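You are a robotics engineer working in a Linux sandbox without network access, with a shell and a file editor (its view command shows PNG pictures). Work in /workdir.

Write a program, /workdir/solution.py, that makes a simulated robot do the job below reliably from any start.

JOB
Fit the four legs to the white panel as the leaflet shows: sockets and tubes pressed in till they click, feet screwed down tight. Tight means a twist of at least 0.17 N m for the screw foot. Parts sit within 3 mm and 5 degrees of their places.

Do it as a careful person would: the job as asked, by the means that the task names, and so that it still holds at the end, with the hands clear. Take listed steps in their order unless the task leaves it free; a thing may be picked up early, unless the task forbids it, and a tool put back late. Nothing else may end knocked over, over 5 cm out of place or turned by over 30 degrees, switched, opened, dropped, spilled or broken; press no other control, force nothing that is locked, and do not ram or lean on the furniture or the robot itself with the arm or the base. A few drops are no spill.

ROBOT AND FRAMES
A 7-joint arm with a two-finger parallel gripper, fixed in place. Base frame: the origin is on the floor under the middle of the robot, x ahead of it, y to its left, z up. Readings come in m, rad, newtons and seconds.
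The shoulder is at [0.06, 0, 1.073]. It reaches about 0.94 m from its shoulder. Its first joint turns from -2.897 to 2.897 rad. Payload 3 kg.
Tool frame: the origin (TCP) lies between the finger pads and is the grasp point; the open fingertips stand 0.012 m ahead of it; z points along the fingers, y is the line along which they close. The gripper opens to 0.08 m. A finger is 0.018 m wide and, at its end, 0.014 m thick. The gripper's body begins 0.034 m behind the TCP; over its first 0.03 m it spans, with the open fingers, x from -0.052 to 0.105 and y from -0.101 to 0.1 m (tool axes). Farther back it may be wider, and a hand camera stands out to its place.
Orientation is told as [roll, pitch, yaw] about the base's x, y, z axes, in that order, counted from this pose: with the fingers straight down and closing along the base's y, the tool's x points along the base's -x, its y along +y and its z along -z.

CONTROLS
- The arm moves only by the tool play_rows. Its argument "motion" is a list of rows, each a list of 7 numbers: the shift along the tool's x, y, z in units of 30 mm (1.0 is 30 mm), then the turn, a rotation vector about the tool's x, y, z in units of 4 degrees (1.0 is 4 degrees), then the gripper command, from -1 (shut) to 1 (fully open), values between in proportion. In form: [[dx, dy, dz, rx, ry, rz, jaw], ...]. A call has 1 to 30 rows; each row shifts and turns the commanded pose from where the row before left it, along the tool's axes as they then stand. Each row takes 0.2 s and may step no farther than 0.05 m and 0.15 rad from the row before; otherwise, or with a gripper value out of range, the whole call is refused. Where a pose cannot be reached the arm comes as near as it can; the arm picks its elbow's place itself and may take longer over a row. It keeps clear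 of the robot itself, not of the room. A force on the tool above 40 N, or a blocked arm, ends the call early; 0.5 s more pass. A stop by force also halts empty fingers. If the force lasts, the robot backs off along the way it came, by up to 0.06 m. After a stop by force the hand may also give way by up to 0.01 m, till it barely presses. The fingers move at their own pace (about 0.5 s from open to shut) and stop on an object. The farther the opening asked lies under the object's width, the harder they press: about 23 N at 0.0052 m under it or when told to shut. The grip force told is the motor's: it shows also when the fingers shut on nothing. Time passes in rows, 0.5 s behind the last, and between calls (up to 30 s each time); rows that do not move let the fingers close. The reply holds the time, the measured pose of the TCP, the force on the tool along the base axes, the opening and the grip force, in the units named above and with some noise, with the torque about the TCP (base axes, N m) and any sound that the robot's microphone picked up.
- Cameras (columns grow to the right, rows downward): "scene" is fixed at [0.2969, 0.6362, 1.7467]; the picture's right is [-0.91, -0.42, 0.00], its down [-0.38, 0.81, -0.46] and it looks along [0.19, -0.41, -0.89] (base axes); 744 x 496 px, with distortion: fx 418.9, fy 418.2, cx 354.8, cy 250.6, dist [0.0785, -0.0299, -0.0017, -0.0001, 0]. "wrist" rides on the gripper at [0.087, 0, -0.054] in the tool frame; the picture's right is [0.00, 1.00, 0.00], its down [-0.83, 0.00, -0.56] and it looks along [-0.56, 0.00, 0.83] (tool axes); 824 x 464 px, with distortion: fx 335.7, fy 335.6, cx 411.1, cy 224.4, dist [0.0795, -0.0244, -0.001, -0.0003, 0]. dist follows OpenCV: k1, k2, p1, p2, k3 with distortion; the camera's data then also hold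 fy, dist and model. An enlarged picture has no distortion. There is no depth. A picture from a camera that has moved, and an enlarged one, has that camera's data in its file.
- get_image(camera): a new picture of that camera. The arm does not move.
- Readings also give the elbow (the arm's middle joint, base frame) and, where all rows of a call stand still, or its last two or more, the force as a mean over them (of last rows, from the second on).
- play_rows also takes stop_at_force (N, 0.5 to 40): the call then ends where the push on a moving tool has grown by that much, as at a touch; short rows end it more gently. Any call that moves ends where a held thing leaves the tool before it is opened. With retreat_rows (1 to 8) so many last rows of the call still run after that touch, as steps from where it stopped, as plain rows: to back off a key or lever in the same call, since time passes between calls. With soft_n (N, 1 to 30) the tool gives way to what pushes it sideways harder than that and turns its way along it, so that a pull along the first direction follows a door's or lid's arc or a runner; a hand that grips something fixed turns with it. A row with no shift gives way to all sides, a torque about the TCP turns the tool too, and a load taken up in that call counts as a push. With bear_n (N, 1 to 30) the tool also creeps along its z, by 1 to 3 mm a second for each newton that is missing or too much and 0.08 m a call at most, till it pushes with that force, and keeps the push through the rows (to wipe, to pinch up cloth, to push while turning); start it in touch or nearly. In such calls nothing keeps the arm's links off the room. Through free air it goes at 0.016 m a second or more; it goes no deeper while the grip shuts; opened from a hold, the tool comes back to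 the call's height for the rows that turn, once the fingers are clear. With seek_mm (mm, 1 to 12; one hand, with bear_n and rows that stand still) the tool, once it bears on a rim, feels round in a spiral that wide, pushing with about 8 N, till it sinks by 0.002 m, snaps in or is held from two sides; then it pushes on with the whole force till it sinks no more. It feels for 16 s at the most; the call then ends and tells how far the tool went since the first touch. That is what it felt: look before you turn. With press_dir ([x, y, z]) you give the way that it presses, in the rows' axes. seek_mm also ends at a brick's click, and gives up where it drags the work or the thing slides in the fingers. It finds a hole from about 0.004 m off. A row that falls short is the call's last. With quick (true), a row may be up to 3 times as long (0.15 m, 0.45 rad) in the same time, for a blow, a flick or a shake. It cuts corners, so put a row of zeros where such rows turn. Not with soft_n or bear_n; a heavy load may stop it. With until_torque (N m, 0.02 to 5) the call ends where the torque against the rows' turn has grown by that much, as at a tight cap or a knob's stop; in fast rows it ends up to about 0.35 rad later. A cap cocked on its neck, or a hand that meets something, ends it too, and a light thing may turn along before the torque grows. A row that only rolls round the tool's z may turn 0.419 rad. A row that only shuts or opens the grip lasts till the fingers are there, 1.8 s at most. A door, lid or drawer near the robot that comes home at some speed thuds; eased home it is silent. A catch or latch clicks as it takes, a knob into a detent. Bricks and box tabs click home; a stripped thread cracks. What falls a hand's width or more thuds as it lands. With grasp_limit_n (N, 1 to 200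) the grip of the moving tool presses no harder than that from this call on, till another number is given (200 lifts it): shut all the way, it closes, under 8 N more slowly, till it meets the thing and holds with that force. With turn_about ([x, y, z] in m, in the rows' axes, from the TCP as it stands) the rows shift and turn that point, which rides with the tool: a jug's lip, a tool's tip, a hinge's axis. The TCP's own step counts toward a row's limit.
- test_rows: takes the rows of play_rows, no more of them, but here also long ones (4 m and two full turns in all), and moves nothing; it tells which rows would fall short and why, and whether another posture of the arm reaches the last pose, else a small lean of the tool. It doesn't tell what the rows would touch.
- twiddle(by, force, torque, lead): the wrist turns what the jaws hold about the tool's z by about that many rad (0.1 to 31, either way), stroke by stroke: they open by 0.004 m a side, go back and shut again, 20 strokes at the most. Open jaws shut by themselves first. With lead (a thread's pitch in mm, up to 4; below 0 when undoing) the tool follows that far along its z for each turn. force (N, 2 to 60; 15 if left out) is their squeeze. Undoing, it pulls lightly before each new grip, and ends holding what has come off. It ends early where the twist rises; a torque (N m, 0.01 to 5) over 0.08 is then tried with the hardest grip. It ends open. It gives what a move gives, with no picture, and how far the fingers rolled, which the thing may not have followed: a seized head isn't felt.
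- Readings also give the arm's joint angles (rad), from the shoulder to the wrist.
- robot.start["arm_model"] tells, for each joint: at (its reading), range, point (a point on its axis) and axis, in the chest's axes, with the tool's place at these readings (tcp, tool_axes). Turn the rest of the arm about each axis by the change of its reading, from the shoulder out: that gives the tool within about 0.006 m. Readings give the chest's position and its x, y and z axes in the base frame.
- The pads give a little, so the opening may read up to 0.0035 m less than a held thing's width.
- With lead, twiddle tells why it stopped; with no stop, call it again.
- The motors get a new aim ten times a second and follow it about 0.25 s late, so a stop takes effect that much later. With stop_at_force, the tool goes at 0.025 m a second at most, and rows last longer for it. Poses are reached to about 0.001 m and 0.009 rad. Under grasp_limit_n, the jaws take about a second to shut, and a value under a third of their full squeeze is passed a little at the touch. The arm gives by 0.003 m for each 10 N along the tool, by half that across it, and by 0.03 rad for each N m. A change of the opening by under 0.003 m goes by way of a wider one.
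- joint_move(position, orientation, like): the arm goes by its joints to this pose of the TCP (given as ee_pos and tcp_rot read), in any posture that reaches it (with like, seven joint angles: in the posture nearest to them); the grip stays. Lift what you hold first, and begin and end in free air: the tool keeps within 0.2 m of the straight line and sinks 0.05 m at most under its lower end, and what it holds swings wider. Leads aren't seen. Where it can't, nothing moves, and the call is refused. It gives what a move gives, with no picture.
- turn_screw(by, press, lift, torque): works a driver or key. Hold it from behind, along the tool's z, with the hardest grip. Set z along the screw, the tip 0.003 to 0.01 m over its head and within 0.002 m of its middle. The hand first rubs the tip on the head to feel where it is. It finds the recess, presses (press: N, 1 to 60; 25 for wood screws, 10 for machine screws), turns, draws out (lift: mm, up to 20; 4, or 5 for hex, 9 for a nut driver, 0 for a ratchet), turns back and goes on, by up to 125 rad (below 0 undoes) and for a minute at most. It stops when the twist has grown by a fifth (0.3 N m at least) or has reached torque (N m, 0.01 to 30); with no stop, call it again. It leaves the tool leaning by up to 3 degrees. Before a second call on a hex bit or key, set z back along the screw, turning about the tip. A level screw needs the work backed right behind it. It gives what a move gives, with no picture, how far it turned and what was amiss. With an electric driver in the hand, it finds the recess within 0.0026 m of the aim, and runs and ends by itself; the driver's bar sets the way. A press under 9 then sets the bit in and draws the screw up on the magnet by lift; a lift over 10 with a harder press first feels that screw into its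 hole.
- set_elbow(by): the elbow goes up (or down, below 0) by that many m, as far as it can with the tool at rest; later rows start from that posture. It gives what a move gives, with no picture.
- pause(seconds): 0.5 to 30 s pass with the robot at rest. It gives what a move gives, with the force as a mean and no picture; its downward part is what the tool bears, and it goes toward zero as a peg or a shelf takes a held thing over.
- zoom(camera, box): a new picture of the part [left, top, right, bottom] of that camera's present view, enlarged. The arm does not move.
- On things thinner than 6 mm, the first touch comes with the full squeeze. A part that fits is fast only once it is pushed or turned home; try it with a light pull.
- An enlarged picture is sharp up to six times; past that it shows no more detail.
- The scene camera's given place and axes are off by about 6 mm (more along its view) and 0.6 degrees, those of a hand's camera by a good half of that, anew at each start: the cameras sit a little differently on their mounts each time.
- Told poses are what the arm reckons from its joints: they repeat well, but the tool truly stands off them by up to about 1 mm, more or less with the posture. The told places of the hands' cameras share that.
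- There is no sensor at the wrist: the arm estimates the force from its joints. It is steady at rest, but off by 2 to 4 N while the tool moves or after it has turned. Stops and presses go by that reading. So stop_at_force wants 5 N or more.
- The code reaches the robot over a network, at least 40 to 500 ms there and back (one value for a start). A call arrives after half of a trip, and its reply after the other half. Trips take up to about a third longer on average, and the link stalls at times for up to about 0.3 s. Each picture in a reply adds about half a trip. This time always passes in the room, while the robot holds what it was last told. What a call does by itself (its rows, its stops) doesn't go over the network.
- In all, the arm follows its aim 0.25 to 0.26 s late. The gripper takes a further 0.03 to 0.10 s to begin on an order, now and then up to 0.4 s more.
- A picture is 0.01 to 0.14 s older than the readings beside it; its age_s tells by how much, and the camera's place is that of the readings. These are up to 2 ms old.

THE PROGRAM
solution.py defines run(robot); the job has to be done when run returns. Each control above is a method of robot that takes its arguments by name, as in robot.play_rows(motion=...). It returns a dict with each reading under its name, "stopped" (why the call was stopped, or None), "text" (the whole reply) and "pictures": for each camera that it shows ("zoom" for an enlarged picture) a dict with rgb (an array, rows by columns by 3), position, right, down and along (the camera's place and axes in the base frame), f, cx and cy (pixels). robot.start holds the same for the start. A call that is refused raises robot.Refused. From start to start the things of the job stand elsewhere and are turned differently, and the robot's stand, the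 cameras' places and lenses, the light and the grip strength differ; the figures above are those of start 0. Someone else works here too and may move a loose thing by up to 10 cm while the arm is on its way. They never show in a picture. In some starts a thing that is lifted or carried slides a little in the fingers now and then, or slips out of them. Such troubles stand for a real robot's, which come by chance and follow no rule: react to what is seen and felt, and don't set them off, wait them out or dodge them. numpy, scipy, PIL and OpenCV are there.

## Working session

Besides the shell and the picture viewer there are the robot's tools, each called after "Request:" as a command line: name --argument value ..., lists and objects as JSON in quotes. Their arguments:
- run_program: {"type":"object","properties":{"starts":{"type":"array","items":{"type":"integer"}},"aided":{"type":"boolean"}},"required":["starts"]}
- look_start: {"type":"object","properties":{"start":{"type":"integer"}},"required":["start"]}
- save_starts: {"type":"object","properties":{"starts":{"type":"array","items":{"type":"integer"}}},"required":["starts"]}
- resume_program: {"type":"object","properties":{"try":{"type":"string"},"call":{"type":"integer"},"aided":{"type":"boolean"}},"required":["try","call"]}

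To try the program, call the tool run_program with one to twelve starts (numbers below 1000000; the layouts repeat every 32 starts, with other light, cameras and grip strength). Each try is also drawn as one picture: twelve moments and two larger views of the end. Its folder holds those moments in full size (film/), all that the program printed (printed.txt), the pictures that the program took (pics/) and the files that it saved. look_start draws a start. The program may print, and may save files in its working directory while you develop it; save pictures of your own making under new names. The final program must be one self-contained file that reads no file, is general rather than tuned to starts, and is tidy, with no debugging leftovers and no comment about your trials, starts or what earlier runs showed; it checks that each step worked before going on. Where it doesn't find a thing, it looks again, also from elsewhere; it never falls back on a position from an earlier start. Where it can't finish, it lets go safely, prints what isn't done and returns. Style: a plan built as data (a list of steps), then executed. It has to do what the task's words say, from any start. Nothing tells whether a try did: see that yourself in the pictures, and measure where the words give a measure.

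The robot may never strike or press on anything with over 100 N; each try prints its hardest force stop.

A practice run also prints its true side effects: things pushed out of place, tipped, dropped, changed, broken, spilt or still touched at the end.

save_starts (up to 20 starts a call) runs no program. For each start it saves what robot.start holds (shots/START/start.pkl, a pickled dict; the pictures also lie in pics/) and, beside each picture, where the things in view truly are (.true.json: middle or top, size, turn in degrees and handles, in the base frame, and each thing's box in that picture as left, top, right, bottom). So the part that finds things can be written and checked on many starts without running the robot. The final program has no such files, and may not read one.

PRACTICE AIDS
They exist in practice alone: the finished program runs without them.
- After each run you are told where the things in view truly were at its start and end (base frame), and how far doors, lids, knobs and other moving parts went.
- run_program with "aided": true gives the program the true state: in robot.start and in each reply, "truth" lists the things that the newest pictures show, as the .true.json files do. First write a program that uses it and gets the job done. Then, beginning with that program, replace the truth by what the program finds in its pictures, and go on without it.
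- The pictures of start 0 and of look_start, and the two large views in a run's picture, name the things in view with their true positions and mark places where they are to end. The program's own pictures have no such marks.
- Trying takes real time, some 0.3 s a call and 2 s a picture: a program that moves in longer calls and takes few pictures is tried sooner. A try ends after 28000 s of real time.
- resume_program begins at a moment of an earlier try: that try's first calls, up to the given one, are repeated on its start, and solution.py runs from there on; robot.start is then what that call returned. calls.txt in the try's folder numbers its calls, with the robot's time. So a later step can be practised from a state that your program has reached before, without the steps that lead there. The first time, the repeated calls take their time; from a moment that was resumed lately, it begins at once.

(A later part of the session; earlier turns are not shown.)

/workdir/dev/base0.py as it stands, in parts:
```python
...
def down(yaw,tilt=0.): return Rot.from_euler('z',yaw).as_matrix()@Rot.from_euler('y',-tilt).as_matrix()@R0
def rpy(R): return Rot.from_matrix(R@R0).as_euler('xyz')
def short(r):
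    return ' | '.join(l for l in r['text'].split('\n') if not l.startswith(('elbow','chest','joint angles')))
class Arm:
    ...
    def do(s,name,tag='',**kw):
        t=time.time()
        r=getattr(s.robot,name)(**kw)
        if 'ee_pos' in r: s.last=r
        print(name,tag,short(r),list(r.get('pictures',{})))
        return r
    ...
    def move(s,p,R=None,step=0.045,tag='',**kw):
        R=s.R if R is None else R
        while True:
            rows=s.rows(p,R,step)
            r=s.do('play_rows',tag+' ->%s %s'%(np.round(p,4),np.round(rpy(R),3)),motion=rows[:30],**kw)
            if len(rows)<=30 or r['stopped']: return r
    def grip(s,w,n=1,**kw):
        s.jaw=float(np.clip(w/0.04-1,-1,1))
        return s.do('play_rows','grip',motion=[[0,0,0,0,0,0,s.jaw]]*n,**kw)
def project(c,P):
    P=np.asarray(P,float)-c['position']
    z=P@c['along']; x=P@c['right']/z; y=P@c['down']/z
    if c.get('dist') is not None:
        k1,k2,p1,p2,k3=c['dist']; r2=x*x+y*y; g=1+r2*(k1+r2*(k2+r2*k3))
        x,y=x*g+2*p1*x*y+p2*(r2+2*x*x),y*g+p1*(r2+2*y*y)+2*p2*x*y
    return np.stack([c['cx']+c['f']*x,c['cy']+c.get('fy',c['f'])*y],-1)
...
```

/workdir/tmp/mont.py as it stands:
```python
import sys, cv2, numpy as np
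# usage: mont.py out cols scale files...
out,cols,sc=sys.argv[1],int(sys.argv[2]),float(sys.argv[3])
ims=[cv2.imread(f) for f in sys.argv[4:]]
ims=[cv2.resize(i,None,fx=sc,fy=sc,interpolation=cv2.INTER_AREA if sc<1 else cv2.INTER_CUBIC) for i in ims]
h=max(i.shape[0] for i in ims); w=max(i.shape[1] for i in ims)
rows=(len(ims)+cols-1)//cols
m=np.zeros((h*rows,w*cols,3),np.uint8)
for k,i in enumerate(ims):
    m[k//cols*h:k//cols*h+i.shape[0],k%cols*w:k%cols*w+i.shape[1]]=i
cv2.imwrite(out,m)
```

```bash
cd /workdir; cat dev/base0.py - > solution.py <<'E'
def run(robot):
    a=Arm(robot)
    sc=robot.start['pictures']['scene']
    def szoom(P,size):
        u=project(sc,P); h=size/2*sc['f']/((np.array(P)-sc['position'])@sc['along']); w=h*1.5
        robot.zoom(camera='scene',box=[int(u[0]-w),int(u[1]-h),int(u[0]+w),int(u[1]+h)])
    for P,yaw,dz in (([0.475,0.362,0.770],-0.489,0.012),([0.641,-0.26,0.826],0,0.04),([0.454,-0.366,0.767],0,0.01)):
        a.move([P[0],P[1],0.95],down(yaw))
        a.move([P[0],P[1],P[2]+0.03],down(yaw))
        a.move(P,down(yaw),stop_at_force=8)
        a.move(P,down(yaw))
        a.grip(0)
        a.move([P[0],P[1],0.98],down(yaw))
        a.move([0.55,0.05,0.95],down(0))
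        robot.zoom(camera='wrist',box=[200,200,620,440])
        Q=sc['position']+0.6*sc['along']+0.05*sc['down']
        az=np.arctan2(sc['along'][1],sc['along'][0])
        for t in (0.8,1.4):
            R=Rot.from_rotvec(-t*sc['right']).as_matrix()@down(az-np.pi*0.5)
            R=R@Rot.from_euler('z',1.2).as_matrix()
            try: a.do('joint_move',position=list(Q),orientation=list(rpy(R)))
            except robot.Refused as e: print(e); continue
            szoom(a.p+a.R[:,2]*dz,0.12)
        a.do('joint_move',position=[0.5,-0.1,1.0],orientation=[0,0,0])
        a.move([P[0],P[1],0.98],down(yaw))
        a.move([P[0],P[1],P[2]+0.01],down(yaw))
        a.move([P[0],P[1],P[2]-0.005],down(yaw),stop_at_force=6)
        a.grip(0.08)
        a.move([P[0],P[1],0.95],down(yaw))
E
```

```text
(no output)
```

Request:
run_program --starts '[1]' --aided true

```text
start 1: the program ran to its end; ended at 99 s after 54 calls; force stops 0; side effects: none; picture: runs/006_start1/film.png
truly, at the start (base frame, m): leg socket middle [0.498, 0.498, 0.758], turned -14.0 degrees; leg tube middle [0.65, -0.367, 0.784], turned 4.0 degrees; screw foot middle [0.633, -0.475, 0.756], turned 21.0 degrees; leg socket middle [0.716, 0.484, 0.758], turned 97.0 degrees; leg tube middle [0.728, -0.341, 0.784], turned -26.0 degrees; screw foot middle [0.531, -0.194, 0.756], turned 174.0 degrees; leg socket middle [0.697, 0.349, 0.758], turned 83.0 degrees; leg tube middle [0.815, -0.154, 0.784], turned -96.0 degrees; screw foot middle [0.454, -0.366, 0.756], turned -66.0 degrees; leg socket middle [0.475, 0.362, 0.758], turned 152.0 degrees; leg tube middle [0.641, -0.26, 0.784], turned -145.0 degrees; screw foot middle [0.44, -0.189, 0.756], turned -14.0 degrees
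truly, at the end (base frame, m): leg socket middle [0.498, 0.498, 0.758], turned -14.0 degrees; leg tube middle [0.65, -0.367, 0.784], turned 4.0 degrees; screw foot middle [0.633, -0.475, 0.756], turned 21.0 degrees; leg socket middle [0.716, 0.484, 0.758], turned 97.0 degrees; leg tube middle [0.728, -0.341, 0.784], turned -26.0 degrees; screw foot middle [0.531, -0.194, 0.756], turned 174.0 degrees; leg tube middle [0.815, -0.154, 0.784], turned -96.0 degrees; screw foot middle [0.454, -0.365, 0.756], turned -67.0 degrees; leg socket middle [0.475, 0.362, 0.758], turned 152.0 degrees; leg tube middle [0.641, -0.26, 0.784], turned -145.0 degrees; screw foot middle [0.44, -0.189, 0.756], turned -14.0 degrees
 | grip_force: 21.0 | joints allow a turn about the tool's z of: [2.793, -2.793] []
play_rows  ->[0.55 0.05 0.95] [0. 0. 0.] t: 80.1 | ee_pos: [0.5489, 0.0493, 0.9484] | tcp_rot: [0.0, -0.002, 0.003] | wrist_force: [0.2, 0.6, -0.8] | moment: [-0.24, -0.02, -0.03] | width: 0.048 | grip_force: 21.0 | joints allow a turn about the tool's z of: [1.92, -3.665] []
joint_move  t: 84.0 | ee_pos: [0.356, -0.3569, 1.0447] | tcp_rot: [-0.352, -0.735, -1.59] | wrist_force: [-0.7, 2.0, -1.1] | moment: [0.07, 0.29, 0.09] | width: 0.048 | grip_force: 20.5 []
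joint_move  t: 86.3 | ee_pos: [0.356, -0.3565, 1.0445] | tcp_rot: [-1.131, -1.166, -0.937] | wrist_force: [-2.2, -0.1, -0.1] | moment: [0.34, 0.31, 0.32] | width: 0.0477 | grip_force: 20.7 []
joint_move  t: 90.4 | ee_pos: [0.5001, -0.1002, 0.9998] | tcp_rot: [0.003, 0.0, 0.0] | wrist_force: [0.9, 0.0, -1.2] | moment: [0.03, 0.02, 0.06] | width: 0.0477 | grip_force: 21.1 []
play_rows  ->[ 0.454 -0.366  0.98 ] [0. 0. 0.] t: 92.5 | ee_pos: [0.4537, -0.367, 0.9811] | tcp_rot: [0.002, -0.002, 0.0] | wrist_force: [1.0, -0.7, 0.6] | moment: [0.06, 0.12, 0.03] | width: 0.0477 | grip_force: 21.0 | joints allow a turn about the tool's z of: [2.793, -2.793] []
play_rows  ->[ 0.454 -0.366  0.777] [0. 0. 0.] t: 94.3 | ee_pos: [0.4538, -0.3661, 0.7777] | tcp_rot: [-0.007, -0.002, -0.002] | wrist_force: [0.1, 0.8, -0.2] | moment: [-0.08, -0.08, 0.1] | width: 0.0477 | grip_force: 20.8 | joints allow a turn about the tool's z of: [3.491, -3.665] []
play_rows  ->[ 0.454 -0.366  0.762] [0. 0. 0.] t: 95.8 | ee_pos: [0.4542, -0.3655, 0.7673] | tcp_rot: [-0.005, 0.0, 0.0] | wrist_force: [-0.4, -0.7, 0.5] | moment: [0.11, -0.05, -0.09] | width: 0.0477 | grip_force: 21.0 | joints allow a turn about the tool's z of: [3.491, -3.665] | stopped in row 1: the force on the tool changed by as much as was asked; the commanded pose now lies on the row's line, as far along as the tool got []
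play_rows grip t: 96.9 | ee_pos: [0.454, -0.3655, 0.7673] | tcp_rot: [-0.001, 0.007, 0.0] | wrist_force: [0.4, -0.3, 1.2] | mean force: [0.2, -0.48, 1.37] | moment: [0.08, 0.07, -0.09] | width: 0.0799 | grip_force: 0.2 | joints allow a turn about the tool's z of: [3.491, -3.665] []
play_rows  ->[ 0.454 -0.366  0.95 ] [0. 0. 0.] t: 98.7 | ee_pos: [0.4526, -0.3654, 0.9493] | tcp_rot: [0.002, -0.002, 0.002] | wrist_force: [0.7, -0.3, -0.8] | moment: [0.04, 0.03, -0.17] | width: 0.0799 | grip_force: 0.0 | joints allow a turn about the tool's z of: [2.793, -2.793] []
```

```bash
cd /workdir; grep "grip t" runs/006_start1/printed.txt | cut -c1-235; f=(runs/006_start1/pics/*zoom*.png); python3 tmp/mont.py tmp/b.png 3 0.8 ${f[@]}; python3 -c "
import cv2,numpy as np
i=cv2.imread('tmp/b.png'); cv2.imwrite('tmp/b.png',(255*(i/255.)**0.6).astype(np.uint8))"
```

```text
play_rows grip t: 9.5 | ee_pos: [0.475, 0.3619, 0.7693] | tcp_rot: [0.0, 0.002, -0.482] | wrist_force: [-1.1, -0.7, 0.6] | mean force: [-1.1, -0.69, 0.37] | moment: [-0.03, -0.23, -0.13] | width: 0.0407 | grip_force: 21.5 | joints allo
play_rows grip t: 33.6 | ee_pos: [0.4755, 0.3625, 0.769] | tcp_rot: [0.002, 0.005, -0.494] | wrist_force: [-0.8, -1.0, -0.2] | mean force: [-0.97, -0.98, -0.24] | moment: [0.19, -0.05, 0.03] | width: 0.0796 | grip_force: 0.0 | joints a
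play_rows grip t: 45.1 | ee_pos: [0.6404, -0.2606, 0.8258] | tcp_rot: [0.0, 0.005, 0.0] | wrist_force: [-1.4, 0.4, -1.4] | mean force: [-1.14, 0.25, -1.33] | moment: [-0.05, -0.23, 0.04] | width: 0.0266 | grip_force: 20.4 | joints allo
play_rows grip t: 66.3 | ee_pos: [0.6408, -0.2597, 0.8256] | tcp_rot: [0.0, 0.0, 0.003] | wrist_force: [-0.5, -0.5, 1.0] | mean force: [-0.49, -0.5, 0.93] | moment: [-0.05, -0.15, 0.08] | width: 0.0801 | grip_force: 0.2 | joints allow 
play_rows grip t: 75.5 | ee_pos: [0.4538, -0.3661, 0.7674] | tcp_rot: [0.002, 0.005, -0.002] | wrist_force: [-0.4, -0.1, -1.0] | mean force: [-0.54, 0.02, -0.81] | moment: [-0.04, -0.09, 0.13] | width: 0.048 | grip_force: 20.7 | joints
play_rows grip t: 96.9 | ee_pos: [0.454, -0.3655, 0.7673] | tcp_rot: [-0.001, 0.007, 0.0] | wrist_force: [0.4, -0.3, 1.2] | mean force: [0.2, -0.48, 1.37] | moment: [0.08, 0.07, -0.09] | width: 0.0799 | grip_force: 0.2 | joints allow a
```

View /workdir/tmp/b.png

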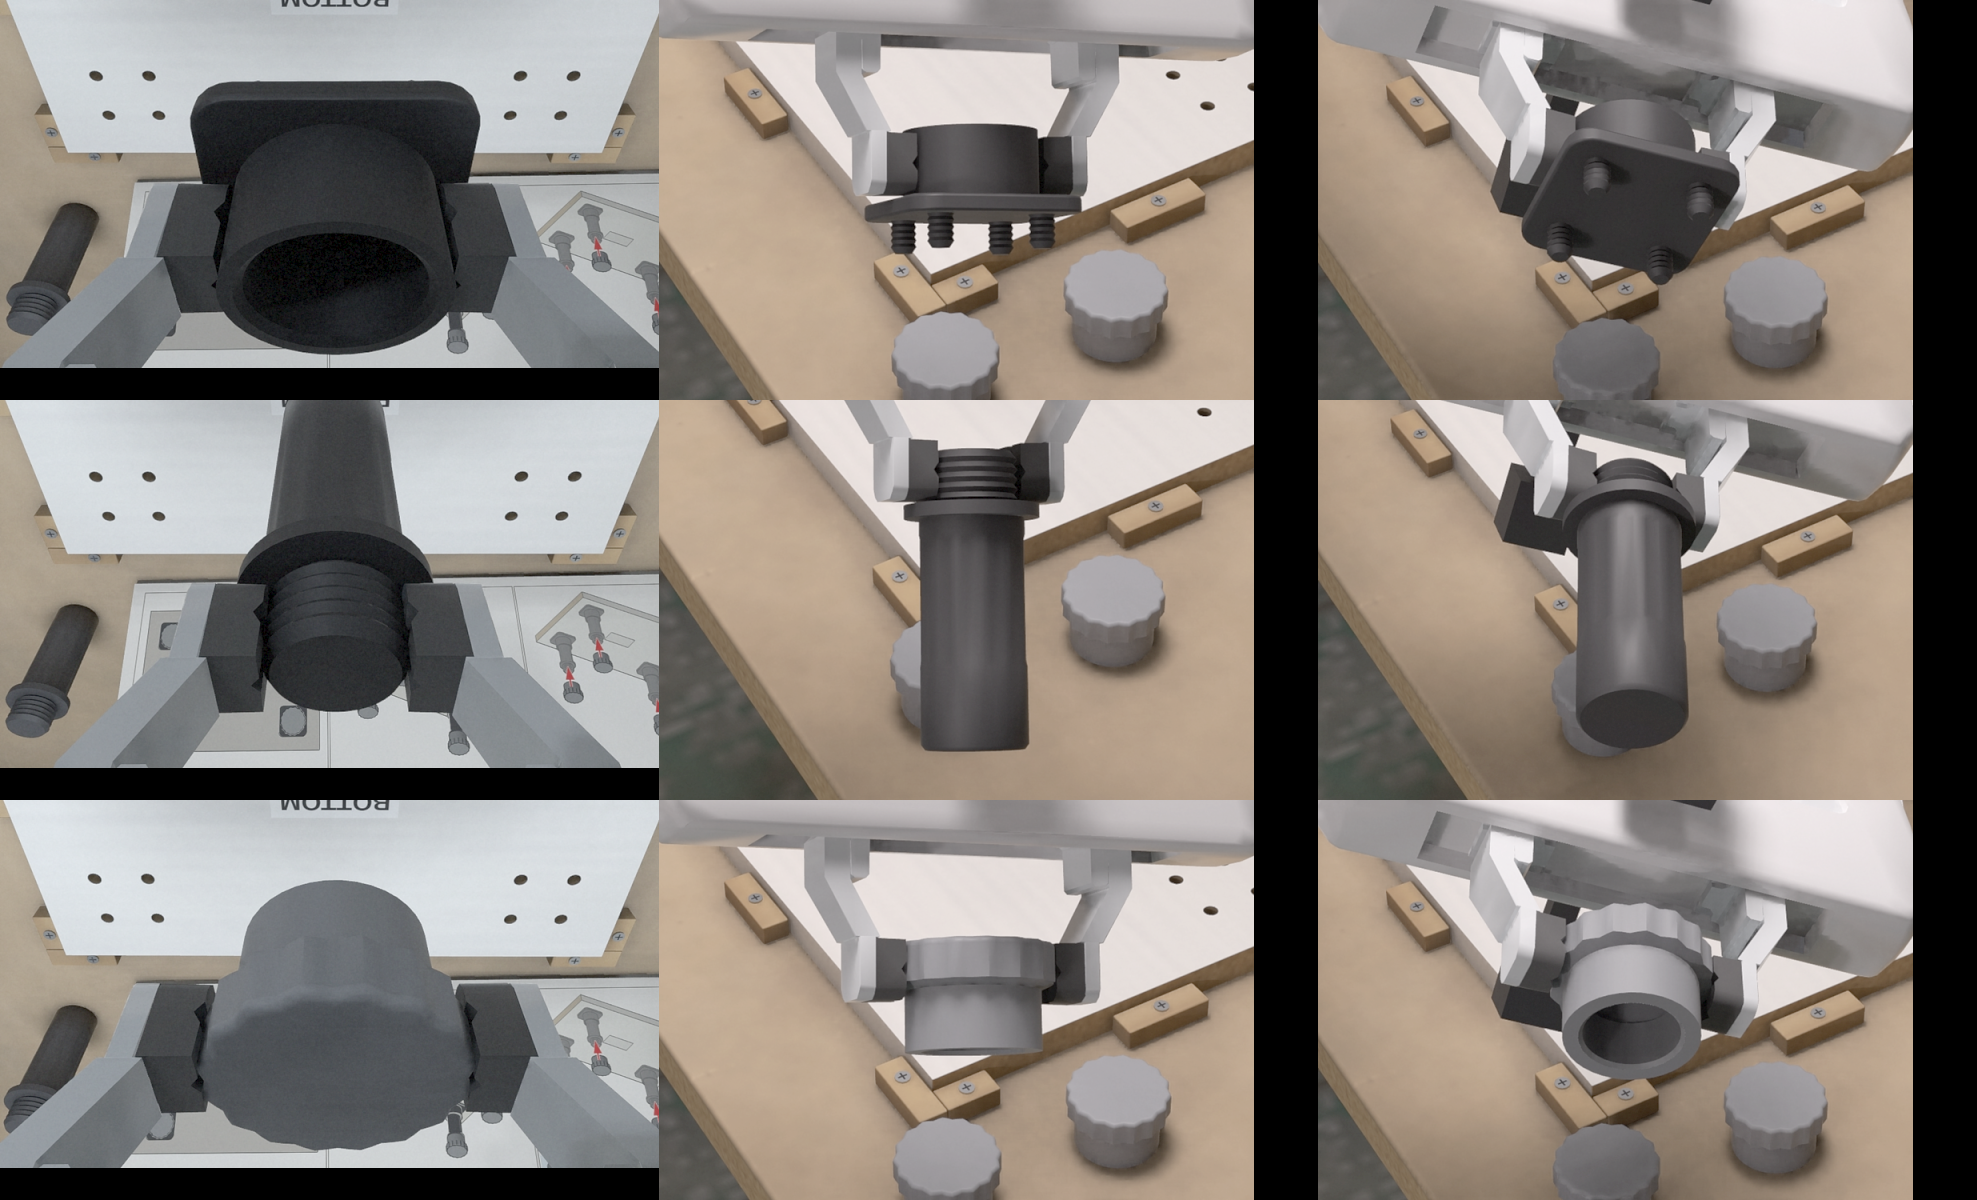

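```bash
cd /workdir; sed -i "s/if not l.startswith(('elbow','chest','joint angles')))/if not l.startswith(('elbow','chest','joint angles','joints allow'))).replace('wrist_force','F').replace('ee_pos','p').replace('tcp_rot','r').replace('grip_force','g').replace(', ',' ')/; s/print(name,tag,short(r),list(r.get('pictures',{})))/print(name[:4],tag,short(r))/; s/tag+' ->%s %s'%(np.round(p,4),np.round(rpy(R),3))/tag+'->%.4f'%p[2]/" dev/base0.py; cat dev/base0.py - > solution.py <<'E'
def run(robot):
    a=Arm(robot)
    sc=robot.start['pictures']['scene']
    def szoom(P,size):
        u=project(sc,P); h=size/2*sc['f']/((np.array(P)-sc['position'])@sc['along']); w=h*1.5
        r=robot.zoom(camera='scene',box=[int(u[0]-w),int(u[1]-h),int(u[0]+w),int(u[1]+h)])
        print([t for t in r['truth'] if np.hypot(t['centre'][0]-P[0],t['centre'][1]-P[1])<0.03])
    def pick(P,yaw):
        a.move([P[0],P[1],0.97],down(yaw))
        a.move([P[0],P[1],P[2]+0.03],down(yaw))
        a.move(P,down(yaw),stop_at_force=8)
        a.grip(0)
        a.move([P[0],P[1],0.97],down(yaw))
    still=lambda n:[[0,0,0,0,0,0,a.jaw]]*n
    X,Y=0.516,-0.078
    pick([0.475,0.362,0.768],-0.489)
    a.move([X,Y,0.9],down(0)); a.move([X,Y,0.795],down(0)); a.move([X,Y,0.79],down(0)); a.move([X,Y,0.79],down(0))
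    a.move([X,Y,0.77],down(0),stop_at_force=8,step=0.002); szoom([X,Y,0.78],0.1)
    a.do('play_rows','bear15',motion=still(8),bear_n=15)
    a.do('play_rows','bear30',motion=still(10),bear_n=30); szoom([X,Y,0.78],0.1)
    a.grip(0.08); a.move([X,Y,0.97],down(0)); szoom([X,Y,0.78],0.1)
    pick([0.641,-0.26,0.825],0)
    a.move([X,Y,0.97],down(0)); a.move([X,Y,0.88],down(0)); a.move([X,Y,0.875],down(0));a.move([X,Y,0.875],down(0))
    a.move([X,Y,0.84],down(0),stop_at_force=8,step=0.002); szoom([X,Y,0.81],0.14)
    a.do('play_rows','bear15',motion=still(8),bear_n=15)
    a.do('play_rows','bear30',motion=still(10),bear_n=30); szoom([X,Y,0.81],0.14)
    a.grip(0.08); a.move([X,Y,0.97],down(0)); szoom([X,Y,0.81],0.14)
    pick([0.454,-0.366,0.767],0)
    a.move([X,Y,0.97],down(0)); a.move([X,Y,0.89],down(0)); a.move([X,Y,0.885],down(0));a.move([X,Y,0.885],down(0))
    a.move([X,Y,0.85],down(0),stop_at_force=6,step=0.002); szoom([X,Y,0.85],0.1)
E
```

```text
(no output)
```

Request:
run_program --starts '[1]' --aided true

```text
start 1: the program ran to its end; ended at 70 s after 45 calls; force stops 1, the hardest at 40 N; side effects: plinth foot2 is still touched; picture: runs/007_start1/film.png
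truly, at the start (base frame, m): leg socket middle [0.498, 0.498, 0.758], turned -14.0 degrees; leg tube middle [0.65, -0.367, 0.784], turned 4.0 degrees; screw foot middle [0.633, -0.475, 0.756], turned 21.0 degrees; leg socket middle [0.716, 0.484, 0.758], turned 97.0 degrees; leg tube middle [0.728, -0.341, 0.784], turned -26.0 degrees; screw foot middle [0.531, -0.194, 0.756], turned 174.0 degrees; leg socket middle [0.697, 0.349, 0.758], turned 83.0 degrees; leg tube middle [0.815, -0.154, 0.784], turned -96.0 degrees; screw foot middle [0.454, -0.366, 0.756], turned -66.0 degrees; leg socket middle [0.475, 0.362, 0.758], turned 152.0 degrees; leg tube middle [0.641, -0.26, 0.784], turned -145.0 degrees; screw foot middle [0.44, -0.189, 0.756], turned -14.0 degrees
truly, at the end (base frame, m): leg socket middle [0.498, 0.498, 0.758], turned -14.0 degrees; leg tube middle [0.65, -0.367, 0.784], turned 4.0 degrees; screw foot middle [0.633, -0.475, 0.756], turned 21.0 degrees; leg tube middle [0.728, -0.341, 0.784], turned -26.0 degrees; screw foot middle [0.531, -0.194, 0.756], turned 174.0 degrees; leg tube middle [0.815, -0.154, 0.784], turned -96.0 degrees; screw foot middle [0.516, -0.079, 0.861], turned -67.0 degrees; leg socket middle [0.516, -0.078, 0.767], turned 180.0 degrees; leg tube middle [0.516, -0.078, 0.808], turned -145.0 degrees; screw foot middle [0.44, -0.189, 0.756], turned -14.0 degrees; bottom panel middle [0.596, 0.05, 0.749], turned -90.0 degrees; leaflet middle [0.861, 0.115, 0.873], turned -88.0 degrees
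.764, 0.852]}]
play ->0.9700 t: 54.2 | p: [0.4553 -0.3666 0.9688] | r: [0.01 0.0 0.004] | F: [0.8 -0.1 0.3] | moment: [0.11 0.18 -0.08] | width: 0.0801 | g: 0.1 | stops so far: 1 the hardest at 40 N
play ->0.7970 t: 55.8 | p: [0.4531 -0.3662 0.796] | r: [-0.004 0.007 -0.002] | F: [1.1 -0.7 0.2] | moment: [0.02 0.18 0.03] | width: 0.0801 | g: 0.0 | stops so far: 1 the hardest at 40 N
play ->0.7670 t: 57.7 | p: [0.454 -0.3668 0.7674] | r: [0.0 -0.005 -0.002] | F: [-1.6 0.6 1.4] | moment: [-0.1 -0.18 -0.01] | width: 0.0801 | g: 0.1 | stops so far: 1 the hardest at 40 N
play grip t: 59.3 | p: [0.454 -0.3666 0.7674] | r: [0.0 -0.007 -0.002] | F: [-1.5 1.0 1.5] | mean force: [-1.38 0.83 1.52] | moment: [-0.13 -0.18 0.0] | width: 0.0477 | g: 20.8 | stops so far: 1 the hardest at 40 N
play ->0.9700 t: 61.2 | p: [0.4549 -0.3654 0.9699] | r: [-0.003 0.002 0.0] | F: [0.6 0.2 -0.3] | moment: [-0.07 -0.07 -0.08] | width: 0.0477 | g: 20.9 | stops so far: 1 the hardest at 40 N
play ->0.9700 t: 63.3 | p: [0.5151 -0.0776 0.9707] | r: [0.001 0.005 0.005] | F: [-0.5 0.1 -1.0] | moment: [0.0 -0.01 -0.01] | width: 0.0477 | g: 20.6 | stops so far: 1 the hardest at 40 N
play ->0.8900 t: 64.7 | p: [0.5158 -0.0785 0.8905] | r: [0.0 -0.004 -0.005] | F: [0.0 0.0 -0.3] | moment: [-0.08 0.0 -0.03] | width: 0.0477 | g: 21.4 | stops so far: 1 the hardest at 40 N
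play ->0.8850 t: 65.6 | p: [0.5164 -0.0775 0.8852] | r: [0.0 -0.003 0.002] | F: [1.2 -0.2 0.2] | moment: [-0.01 0.02 -0.04] | width: 0.0477 | g: 20.7 | stops so far: 1 the hardest at 40 N
play ->0.8850 t: 66.5 | p: [0.5159 -0.0784 0.8846] | r: [0.003 0.006 0.004] | F: [0.7 0.5 0.5] | moment: [-0.04 0.06 -0.07] | width: 0.0477 | g: 20.3 | stops so far: 1 the hardest at 40 N
play ->0.8500 t: 69.1 | p: [0.5167 -0.0786 0.8725] | r: [0.005 0.006 0.004] | F: [-1.1 0.6 2.4] | moment: [0.0 -0.05 -0.02] | width: 0.0477 | g: 20.5 | stops so far: 1 the hardest at 40 N | stopped in row 9: the force on the tool changed by as much as was asked; the commanded pose now lies on the row's line as far along as the tool got
[{'name': 'screw foot', 'centre': [0.516, -0.079, 0.861], 'size': [0.049, 0.049, 0.032], 'yaw': -67.0, 'tilt': 0, 'foot_top_z': [0.845, 0.877]}, {'name': 'leg socket', 'centre': [0.516, -0.078, 0.767], 'size': [0.054, 0.054, 0.036], 'yaw': 180.0, 'tilt': 0, 'foot_top_z': [0.749, 0.785]}, {'name': 'leg tube', 'centre': [0.516, -0.078, 0.808], 'size': [0.041, 0.041, 0.088], 'yaw': -145.0, 'tilt': 0, 'foot_top_z': [0.764, 0.852]}]
```

```bash
cd /workdir; sed -i "s/'joints allow')/'joints allow','stops so far')/" dev/base0.py; sed -n 6,36p runs/007_start1/printed.txt | sed 's/| stops so far: 1 the hardest at 40 N//; s/the commanded pose now.*//' | cut -c1-420; f=(runs/007_start1/pics/*zoom*.png); python3 tmp/mont.py tmp/b.png 4 0.55 ${f[@]}
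```

```text
play ->0.9000 t: 11.5 | p: [0.5166 -0.0783 0.9008] | r: [-0.002 0.002 -0.005] | F: [-1.8 -0.7 0.4] | moment: [0.24 -0.22 -0.01] | width: 0.0407 | g: 20.6
play ->0.7950 t: 12.8 | p: [0.5162 -0.0777 0.7945] | r: [0.0 0.0 0.005] | F: [-1.6 -1.8 1.1] | moment: [0.24 -0.37 0.08] | width: 0.0407 | g: 21.2
play ->0.7900 t: 13.8 | p: [0.5164 -0.0773 0.7902] | r: [0.0 0.002 0.005] | F: [-1.5 -1.1 0.1] | moment: [0.18 -0.33 0.1] | width: 0.0407 | g: 20.9
play ->0.7900 t: 14.7 | p: [0.5156 -0.0784 0.7898] | r: [0.0 0.002 -0.003] | F: [-1.4 -0.6 -0.3] | moment: [0.17 -0.27 0.11] | width: 0.0407 | g: 20.9
play ->0.7700 t: 17.3 | p: [0.5156 -0.0774 0.7763] | r: [0.004 0.0 -0.005] | F: [-0.1 -0.3 0.1] | moment: [0.13 0.02 0.06] | width: 0.0407 | g: 21.1 | heard: snap | stopped in row 9: the force on the tool changed by as much as was asked; 
[{'name': 'leg socket', 'centre': [0.516, -0.078, 0.766], 'size': [0.054, 0.054, 0.036], 'yaw': 180.0, 'tilt': 0, 'foot_top_z': [0.748, 0.784]}]
play bear15 t: 20.0 | p: [0.5156 -0.0774 0.7763] | r: [0.004 -0.002 -0.005] | F: [-2.9 2.2 13.2] | mean force: [-3.8 2.33 14.27] | moment: [0.09 0.13 0.04] | width: 0.0407 | g: 21.1
play bear30 t: 21.2 | p: [0.5157 -0.0778 0.7757] | r: [0.0 0.0 -0.004] | F: [-3.3 1.4 3.7] | mean force: [-7.91 0.66 24.59] | moment: [0.05 0.21 -0.02] | width: 0.0407 | g: 21.3  | stopped in row 3: the force on the tool passed its limit at 40 N (the readings are from after the stop); the commanded pose is now the measured one
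[{'name': 'leg socket', 'centre': [0.516, -0.078, 0.766], 'size': [0.054, 0.054, 0.036], 'yaw': 180.0, 'tilt': 0, 'foot_top_z': [0.748, 0.784]}]
play grip t: 22.7 | p: [0.5162 -0.0779 0.775] | r: [0.0 0.0 -0.004] | F: [0.0 -0.5 0.0] | mean force: [-0.6 0.06 0.77] | moment: [0.01 0.2 0.0] | width: 0.0796 | g: 0.0 
play ->0.9700 t: 24.4 | p: [0.5151 -0.0777 0.97] | r: [0.0 -0.005 -0.003] | F: [0.5 0.1 -0.9] | moment: [-0.04 0.07 -0.11] | width: 0.0796 | g: 0.1 
[{'name': 'leg socket', 'centre': [0.516, -0.078, 0.766], 'size': [0.054, 0.054, 0.036], 'yaw': 180.0, 'tilt': 0, 'foot_top_z': [0.748, 0.784]}]
play ->0.9700 t: 26.4 | p: [0.6419 -0.26 0.97] | r: [0.003 0.0 0.002] | F: [0.2 0.7 0.2] | moment: [-0.18 0.05 -0.02] | width: 0.0796 | g: 0.1 
play ->0.8550 t: 27.8 | p: [0.6411 -0.2605 0.8549] | r: [0.002 -0.002 0.0] | F: [0.4 -1.2 0.6] | moment: [0.05 0.01 -0.07] | width: 0.0796 | g: 0.1 
play ->0.8250 t: 29.7 | p: [0.6407 -0.2599 0.8249] | r: [-0.007 0.002 0.0] | F: [0.7 1.5 0.8] | moment: [-0.19 0.1 0.05] | width: 0.0796 | g: 0.1 
play grip t: 31.2 | p: [0.6406 -0.2597 0.8252] | r: [-0.007 0.002 0.0] | F: [1.4 2.1 2.2] | mean force: [0.88 1.66 1.42] | moment: [-0.23 0.16 0.01] | width: 0.0266 | g: 21.3 
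play ->0.9700 t: 32.8 | p: [0.6411 -0.2608 0.97] | r: [0.007 0.003 0.0] | F: [-0.5 0.2 -0.4] | moment: [-0.04 0.07 0.05] | width: 0.0266 | g: 21.3 
play ->0.9700 t: 34.6 | p: [0.516 -0.0771 0.9687] | r: [-0.007 -0.002 0.003] | F: [-0.3 0.8 -0.2] | moment: [-0.09 -0.05 0.08] | width: 0.0266 | g: 21.1 
play ->0.8800 t: 35.9 | p: [0.5162 -0.0785 0.8806] | r: [0.003 -0.002 -0.003] | F: [-0.6 0.5 -0.7] | moment: [-0.04 -0.08 0.13] | width: 0.0266 | g: 20.8 
play ->0.8750 t: 36.9 | p: [0.5151 -0.078 0.8747] | r: [0.003 0.0 -0.003] | F: [-0.9 0.6 0.5] | moment: [0.0 -0.18 0.14] | width: 0.0266 | g: 21.1 
play ->0.8750 t: 37.8 | p: [0.5167 -0.0773 0.8746] | r: [-0.004 0.003 0.005] | F: [-1.2 1.5 0.1] | moment: [-0.12 -0.17 0.05] | width: 0.0266 | g: 21.6 
play ->0.8400 t: 42.0 | p: [0.517 -0.0779 0.8491] | r: [0.002 0.001 -0.003] | F: [-0.6 -0.5 2.0] | moment: [-0.18 0.13 -0.07] | width: 0.0266 | g: 21.1 | heard: snap pop  | stopped in row 17: the force on the tool changed by as much as was asked; 
[{'name': 'leg socket', 'centre': [0.516, -0.078, 0.767], 'size': [0.054, 0.054, 0.036], 'yaw': 180.0, 'tilt': 1, 'foot_top_z': [0.748, 0.786]}, {'name': 'leg tube', 'centre': [0.517, -0.078, 0.808], 'size': [0.041, 0.041, 0.088], 'yaw': -145.0, 'tilt': 1, 'foot_top_z': [0.763, 0.853]}]
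play bear15 t: 44.7 | p: [0.517 -0.0778 0.8486] | r: [0.0 -0.002 -0.004] | F: [-5.1 0.7 13.3] | mean force: [-5.04 0.44 13.72] | moment: [-0.14 -0.03 0.01] | width: 0.0266 | g: 21.0 
play bear30 t: 47.4 | p: [0.5168 -0.078 0.8481] | r: [0.004 -0.001 -0.004] | F: [-9.9 1.7 29.6] | mean force: [-9.74 1.77 28.77] | moment: [-0.11 0.12 0.05] | width: 0.0268 | g: 20.8 
[{'name': 'leg socket', 'centre': [0.516, -0.078, 0.766], 'size': [0.054, 0.054, 0.036], 'yaw': 180.0, 'tilt': 1, 'foot_top_z': [0.748, 0.785]}, {'name': 'leg tube', 'centre': [0.517, -0.078, 0.807], 'size': [0.041, 0.041, 0.088], 'yaw': -145.0, 'tilt': 1, 'foot_top_z': [0.763, 0.852]}]
play grip t: 50.5 | p: [0.5173 -0.0785 0.8493] | r: [0.005 0.003 -0.003] | F: [1.3 -0.6 -0.2] | mean force: [1.04 -0.47 -0.04] | moment: [0.01 0.2 -0.11] | width: 0.0801 | g: 0.1 
play ->0.9700 t: 51.8 | p: [0.5149 -0.0766 0.9579] | r: [-0.011 -0.007 -0.003] | F: [0.5 -0.7 -0.3] | moment: [0.03 0.14 -0.03] | width: 0.0801 | g: 0.0 
[{'name': 'leg socket', 'centre': [0.516, -0.078, 0.767], 'size': [0.054, 0.054, 0.036], 'yaw': 180.0, 'tilt': 0, 'foot_top_z': [0.749, 0.785]}, {'name': 'leg tube', 'centre': [0.516, -0.078, 0.808], 'size': [0.041, 0.041, 0.088], 'yaw': -145.0, 'tilt': 0, 'foot_top_z': [0.764, 0.852]}]
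play ->0.9700 t: 54.2 | p: [0.4553 -0.3666 0.9688] | r: [0.01 0.0 0.004] | F: [0.8 -0.1 0.3] | moment: [0.11 0.18 -0.08] | width: 0.0801 | g: 0.1 
play ->0.7970 t: 55.8 | p: [0.4531 -0.3662 0.796] | r: [-0.004 0.007 -0.002] | F: [1.1 -0.7 0.2] | moment: [0.02 0.18 0.03] | width: 0.0801 | g: 0.0 
```

View /workdir/tmp/b.png

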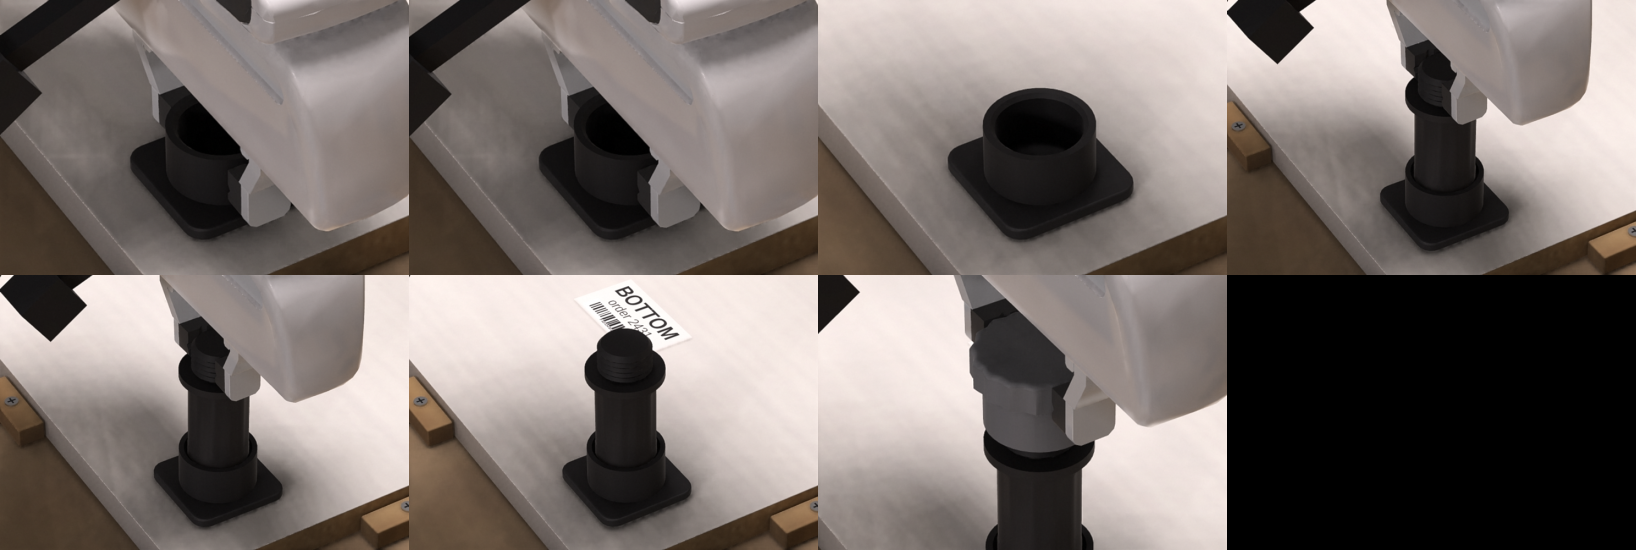

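```bash
cd /workdir; cat runs/007_start1/calls.txt | tr '\n' ';' | sed 's/play_rows/p/g'; cat > dev/exp_head.py <<'E'
def setup(robot):
    a=Arm(robot)
    def truth(X=0.516,Y=-0.078):
        r=robot.get_image(camera='scene')
        print([(t['name'],t['centre'],t['yaw'],t['tilt'],t['foot_top_z']) for t in r['truth'] if np.hypot(t['centre'][0]-X,t['centre'][1]-Y)<0.04])
    def rel(d,rv=(0,0,0),n=1,tag='',**kw):
        R=a.R
        return a.do('play_rows',tag or str(d),motion=[[*map(float,R.T@np.array(d)/n/30),*map(float,R.T@np.array(rv,float)/n/np.radians(4)),a.jaw]]*n,**kw)
    def still(n,**kw): return a.do('play_rows',str(kw),motion=[[0,0,0,0,0,0,a.jaw]]*n,**kw)
    return a,truth,rel,still
E
cat dev/base0.py dev/exp_head.py - > solution.py <<'E'
def run(robot):
    a,truth,rel,still=setup(robot)
    X,Y=0.516,-0.078
    for k in range(5):
        e=(np.array([X,Y,0.79])-a.p)*1000*0.5; rv=Rot.from_matrix(down(0)@a.R.T).as_rotvec()*0.5
        rel(np.round(e,2),rv)
    a.do('pause',seconds=2)
    rel([0,0,-4],n=2)
    for k in range(16):
        r=rel([0,0,-1])
        if 'snap' in r['text']: break
    print(r.keys())
    truth()
    rel([0,0,-1])
    for k in range(14):
        r=rel([0,0,1])
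        if 'heard' in r['text']: break
    truth()
E
```

```text
1 1.6 s p;2 3.2 s p;3 5.1 s p;4 6.9 s p;5 8.7 s p;6 11.5 s p;7 12.8 s p;8 13.8 s p;9 14.7 s p;10 17.3 s p;11 17.5 s zoom;12 20.0 s p;13 21.2 s p;14 21.4 s zoom;15 22.7 s p;16 24.4 s p;17 24.6 s zoom;18 26.4 s p;19 27.8 s p;20 29.7 s p;21 31.2 s p;22 32.8 s p;23 34.6 s p;24 35.9 s p;25 36.9 s p;26 37.8 s p;27 42.0 s p;28 42.2 s zoom;29 44.7 s p;30 47.4 s p;31 47.6 s zoom;32 50.5 s p;33 51.8 s p;34 52.0 s zoom;35 54.2 s p;36 55.8 s p;37 57.7 s p;38 59.3 s p;39 61.2 s p;40 63.3 s p;41 64.7 s p;42 65.6 s p;43 66.5 s p;44 69.1 s p;45 69.3 s zoom;
```

Request:
resume_program --try "runs/007_start1" --call 9 --aided true

```text
start 1: the program ran to its end; ended at 48 s after 35 calls; force stops 0; side effects: plinth socket3 is still touched; picture: runs/008_start1/film.png
truly, at the start (base frame, m): leg socket middle [0.498, 0.498, 0.758], turned -14.0 degrees; leg tube middle [0.65, -0.367, 0.784], turned 4.0 degrees; screw foot middle [0.633, -0.475, 0.756], turned 21.0 degrees; leg socket middle [0.716, 0.484, 0.758], turned 97.0 degrees; leg tube middle [0.728, -0.341, 0.784], turned -26.0 degrees; screw foot middle [0.531, -0.194, 0.756], turned 174.0 degrees; leg socket middle [0.697, 0.349, 0.758], turned 83.0 degrees; leg tube middle [0.815, -0.154, 0.784], turned -96.0 degrees; screw foot middle [0.454, -0.366, 0.756], turned -66.0 degrees; leg socket middle [0.475, 0.362, 0.758], turned 152.0 degrees; leg tube middle [0.641, -0.26, 0.784], turned -145.0 degrees; screw foot middle [0.44, -0.189, 0.756], turned -14.0 degrees
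truly, at the end (base frame, m): leg socket middle [0.498, 0.498, 0.758], turned -14.0 degrees; leg tube middle [0.65, -0.367, 0.784], turned 4.0 degrees; screw foot middle [0.633, -0.475, 0.756], turned 21.0 degrees; leg tube middle [0.728, -0.341, 0.784], turned -26.0 degrees; screw foot middle [0.531, -0.194, 0.756], turned 174.0 degrees; leg tube middle [0.815, -0.154, 0.784], turned -96.0 degrees; screw foot middle [0.454, -0.366, 0.756], turned -66.0 degrees; leg socket middle [0.517, -0.078, 0.775], turned -180.0 degrees; leg tube middle [0.641, -0.26, 0.784], turned -145.0 degrees; screw foot middle [0.44, -0.189, 0.756], turned -14.0 degrees; bottom panel middle [0.596, 0.05, 0.754], turned -90.0 degrees; leaflet middle [0.861, 0.115, 0.873], turned -88.0 degrees
hest position', 'chest axes', 'heard', 'truth', 'pictures'])
[('leg socket', [0.516, -0.078, 0.766], 180.0, 0, [0.748, 0.784])]
play [0, 0, -1] t: 34.8 | p: [0.5158 -0.0777 0.7764] | r: [0.002 -0.003 -0.004] | F: [-3.0 0.6 5.8] | moment: [0.19 -0.03 0.15] | width: 0.0407 | g: 21.1
play [0, 0, 1] t: 35.7 | p: [0.5158 -0.0778 0.7764] | r: [0.002 -0.003 -0.004] | F: [-3.0 0.5 5.8] | moment: [0.2 -0.05 0.16] | width: 0.0407 | g: 20.7
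play [0, 0, 1] t: 36.6 | p: [0.5159 -0.0778 0.7764] | r: [0.002 -0.003 -0.004] | F: [-2.2 0.4 1.2] | moment: [0.24 -0.1 0.13] | width: 0.0407 | g: 21.3
play [0, 0, 1] t: 37.5 | p: [0.5159 -0.0778 0.7764] | r: [0.002 -0.003 -0.004] | F: [-1.8 0.6 0.4] | moment: [0.2 -0.11 0.14] | width: 0.0407 | g: 20.8
play [0, 0, 1] t: 38.6 | p: [0.5161 -0.0779 0.7765] | r: [0.002 -0.003 -0.004] | F: [0.7 -0.6 -6.9] | moment: [0.17 -0.14 0.1] | width: 0.0407 | g: 21.2
play [0, 0, 1] t: 39.6 | p: [0.5159 -0.0778 0.7766] | r: [0.002 -0.003 -0.004] | F: [-0.1 -1.4 -6.7] | moment: [0.22 -0.15 0.06] | width: 0.0407 | g: 20.8
play [0, 0, 1] t: 40.5 | p: [0.5159 -0.0776 0.7781] | r: [-0.003 -0.003 -0.003] | F: [0.1 -1.2 -7.0] | moment: [0.15 -0.18 0.07] | width: 0.0407 | g: 20.7
play [0, 0, 1] t: 41.4 | p: [0.516 -0.0775 0.779] | r: [-0.005 -0.003 -0.003] | F: [-0.5 -1.4 -7.4] | moment: [0.05 -0.18 0.07] | width: 0.0407 | g: 21.1
play [0, 0, 1] t: 42.4 | p: [0.5161 -0.0776 0.7796] | r: [-0.007 -0.003 -0.004] | F: [-0.2 -0.2 -8.4] | moment: [-0.12 -0.21 0.1] | width: 0.0407 | g: 21.3
play [0, 0, 1] t: 43.3 | p: [0.5158 -0.0774 0.7801] | r: [-0.007 -0.002 -0.004] | F: [-1.0 -0.5 -8.4] | moment: [-0.05 -0.31 0.11] | width: 0.0407 | g: 20.8
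play [0, 0, 1] t: 44.2 | p: [0.5162 -0.0776 0.7813] | r: [-0.011 -0.002 -0.004] | F: [-0.9 0.0 -9.0] | moment: [-0.1 -0.29 0.14] | width: 0.0407 | g: 20.9
play [0, 0, 1] t: 45.1 | p: [0.5161 -0.0777 0.7825] | r: [-0.011 0.0 -0.004] | F: [-0.8 0.1 -9.4] | moment: [-0.21 -0.22 0.11] | width: 0.0407 | g: 21.2
play [0, 0, 1] t: 46.1 | p: [0.5164 -0.0777 0.783] | r: [-0.012 0.0 -0.004] | F: [-0.8 0.3 -8.9] | moment: [-0.2 -0.23 0.06] | width: 0.0407 | g: 20.9
play [0, 0, 1] t: 47.0 | p: [0.5164 -0.0775 0.7848] | r: [-0.012 0.0 -0.004] | F: [-0.6 0.3 -9.4] | moment: [-0.15 -0.16 0.09] | width: 0.0407 | g: 21.3
play [0, 0, 1] t: 48.0 | p: [0.5164 -0.0776 0.7848] | r: [-0.011 0.0 -0.004] | F: [0.0 0.6 -9.1] | moment: [-0.16 -0.08 0.12] | width: 0.0407 | g: 20.8
[('leg socket', [0.517, -0.078, 0.775], -180.0, 1, [0.756, 0.794])]
```

```bash
cd /workdir; d=$(ls -d runs/* | tail -1); echo $d; sed 's/| width.*g: [0-9.]*//' $d/printed.txt | head -24
```

```text
runs/008_start1
play [0.1  0.05 0.  ] t: 15.6 | p: [0.5158 -0.0781 0.79] | r: [0.0 0.002 -0.004] | F: [-1.1 -0.7 0.0] | moment: [0.17 -0.25 0.12] 
play [0.1  0.05 0.  ] t: 16.5 | p: [0.5158 -0.0781 0.79] | r: [0.0 0.002 -0.004] | F: [-1.1 -0.6 0.1] | moment: [0.17 -0.24 0.13] 
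play [0.1  0.05 0.  ] t: 17.5 | p: [0.5157 -0.0781 0.79] | r: [-0.003 -0.005 0.005] | F: [-0.7 -0.8 0.4] | moment: [0.19 -0.21 0.09] 
play [0.15 0.05 0.  ] t: 18.4 | p: [0.5159 -0.078 0.7899] | r: [0.0 0.002 -0.003] | F: [-1.0 -0.9 0.2] | moment: [0.21 -0.21 0.14] 
play [0.05 0.   0.05] t: 19.3 | p: [0.5159 -0.0781 0.7899] | r: [0.0 0.002 -0.003] | F: [-0.6 -0.6 -0.1] | moment: [0.21 -0.19 0.13] 
paus  t: 22.0 | p: [0.5159 -0.0781 0.7899] | r: [0.0 0.002 -0.003] | F: [-0.9 -0.8 -0.3] | mean force: [-0.7 -0.6 -0.17] | moment: [0.21 -0.17 0.12] 
play [0, 0, -4] t: 23.1 | p: [0.5157 -0.0786 0.7858] | r: [0.0 0.002 -0.005] | F: [-1.0 -1.4 0.2] | moment: [0.25 -0.11 0.15] 
play [0, 0, -1] t: 24.1 | p: [0.5156 -0.0781 0.7848] | r: [0.0 0.002 -0.003] | F: [-0.6 -1.1 0.8] | moment: [0.2 -0.08 0.15] 
play [0, 0, -1] t: 25.0 | p: [0.5156 -0.078 0.7837] | r: [0.002 0.002 -0.003] | F: [0.1 -0.3 0.5] | moment: [0.2 -0.04 0.14] 
play [0, 0, -1] t: 26.0 | p: [0.5161 -0.0779 0.7829] | r: [-0.002 -0.003 -0.003] | F: [-1.4 -0.2 0.5] | moment: [0.11 -0.14 0.12] 
play [0, 0, -1] t: 27.0 | p: [0.5163 -0.0778 0.7816] | r: [-0.002 -0.003 -0.003] | F: [-1.0 -0.5 0.4] | moment: [0.09 -0.14 0.12] 
play [0, 0, -1] t: 27.9 | p: [0.5161 -0.0781 0.7806] | r: [-0.002 -0.003 -0.003] | F: [-0.7 -0.8 0.2] | moment: [0.15 -0.13 0.15] 
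play [0, 0, -1] t: 28.9 | p: [0.5161 -0.0778 0.7794] | r: [-0.002 -0.003 -0.003] | F: [-0.2 -0.8 -0.4] | moment: [0.1 -0.05 0.12] 
play [0, 0, -1] t: 29.8 | p: [0.5161 -0.0779 0.7794] | r: [-0.002 -0.003 -0.003] | F: [-0.2 -0.7 -0.4] | moment: [0.1 -0.06 0.11] 
play [0, 0, -1] t: 30.7 | p: [0.516 -0.0778 0.778] | r: [-0.002 -0.003 -0.003] | F: [0.6 -0.8 -0.2] | moment: [0.06 0.0 0.13] 
play [0, 0, -1] t: 31.6 | p: [0.5161 -0.0777 0.7774] | r: [-0.002 -0.003 -0.003] | F: [-0.3 -0.9 2.4] | moment: [0.1 -0.06 0.12] 
play [0, 0, -1] t: 32.6 | p: [0.5161 -0.0778 0.7774] | r: [-0.002 -0.003 -0.003] | F: [-0.2 -1.3 3.0] | moment: [0.16 -0.06 0.12] 
play [0, 0, -1] t: 33.5 | p: [0.5158 -0.0777 0.7764] | r: [0.002 -0.003 -0.004] | F: [-1.7 -0.3 3.7] | moment: [0.21 -0.03 0.16]  | heard: snap
dict_keys(['stopped', 'text', 't', 'ee_pos', 'tcp_rot', 'wrist_force', 'moment', 'width', 'grip_force', 'joint angles', 'elbow', "joints allow a turn about the tool's z of", 'chest position', 'chest axes', 'heard', 'truth', 'pictures'])
[('leg socket', [0.516, -0.078, 0.766], 180.0, 0, [0.748, 0.784])]
play [0, 0, -1] t: 34.8 | p: [0.5158 -0.0777 0.7764] | r: [0.002 -0.003 -0.004] | F: [-3.0 0.6 5.8] | moment: [0.19 -0.03 0.15] 
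play [0, 0, 1] t: 35.7 | p: [0.5158 -0.0778 0.7764] | r: [0.002 -0.003 -0.004] | F: [-3.0 0.5 5.8] | moment: [0.2 -0.05 0.16] 
play [0, 0, 1] t: 36.6 | p: [0.5159 -0.0778 0.7764] | r: [0.002 -0.003 -0.004] | F: [-2.2 0.4 1.2] | moment: [0.24 -0.1 0.13] 
play [0, 0, 1] t: 37.5 | p: [0.5159 -0.0778 0.7764] | r: [0.002 -0.003 -0.004] | F: [-1.8 0.6 0.4] | moment: [0.2 -0.11 0.14] 
```

```bash
cd /workdir; cat > tmp/last.sh <<'E'
d=$(ls -d /workdir/runs/* | tail -1); echo $d; sed -E 's/\| width: [0-9.]+ \| g: [0-9.]+//; s/the commanded pose now.*//' $d/printed.txt
E
cat dev/base0.py dev/exp_head.py - > solution.py <<'E'
def run(robot):
    a,truth,rel,still=setup(robot)
    X,Y=0.516,-0.078
    for k in range(3):
        e=(np.array([X,Y,0.875])-a.p)*1000*0.5; rv=Rot.from_matrix(down(0)@a.R.T).as_rotvec()*0.5
        rel(np.round(e,2),rv)
    rel([0,0,-18],n=6)
    for k in range(16):
        r=rel([0,0,-1])
        if 'heard' in r['text']: break
    truth()
    for k in range(4): rel([0,0,-1])
    truth()
    for k in range(7):
        r=rel([0,0,1.5])
    truth()
    print(' '*3000)
E
```

```text
(no output)
```

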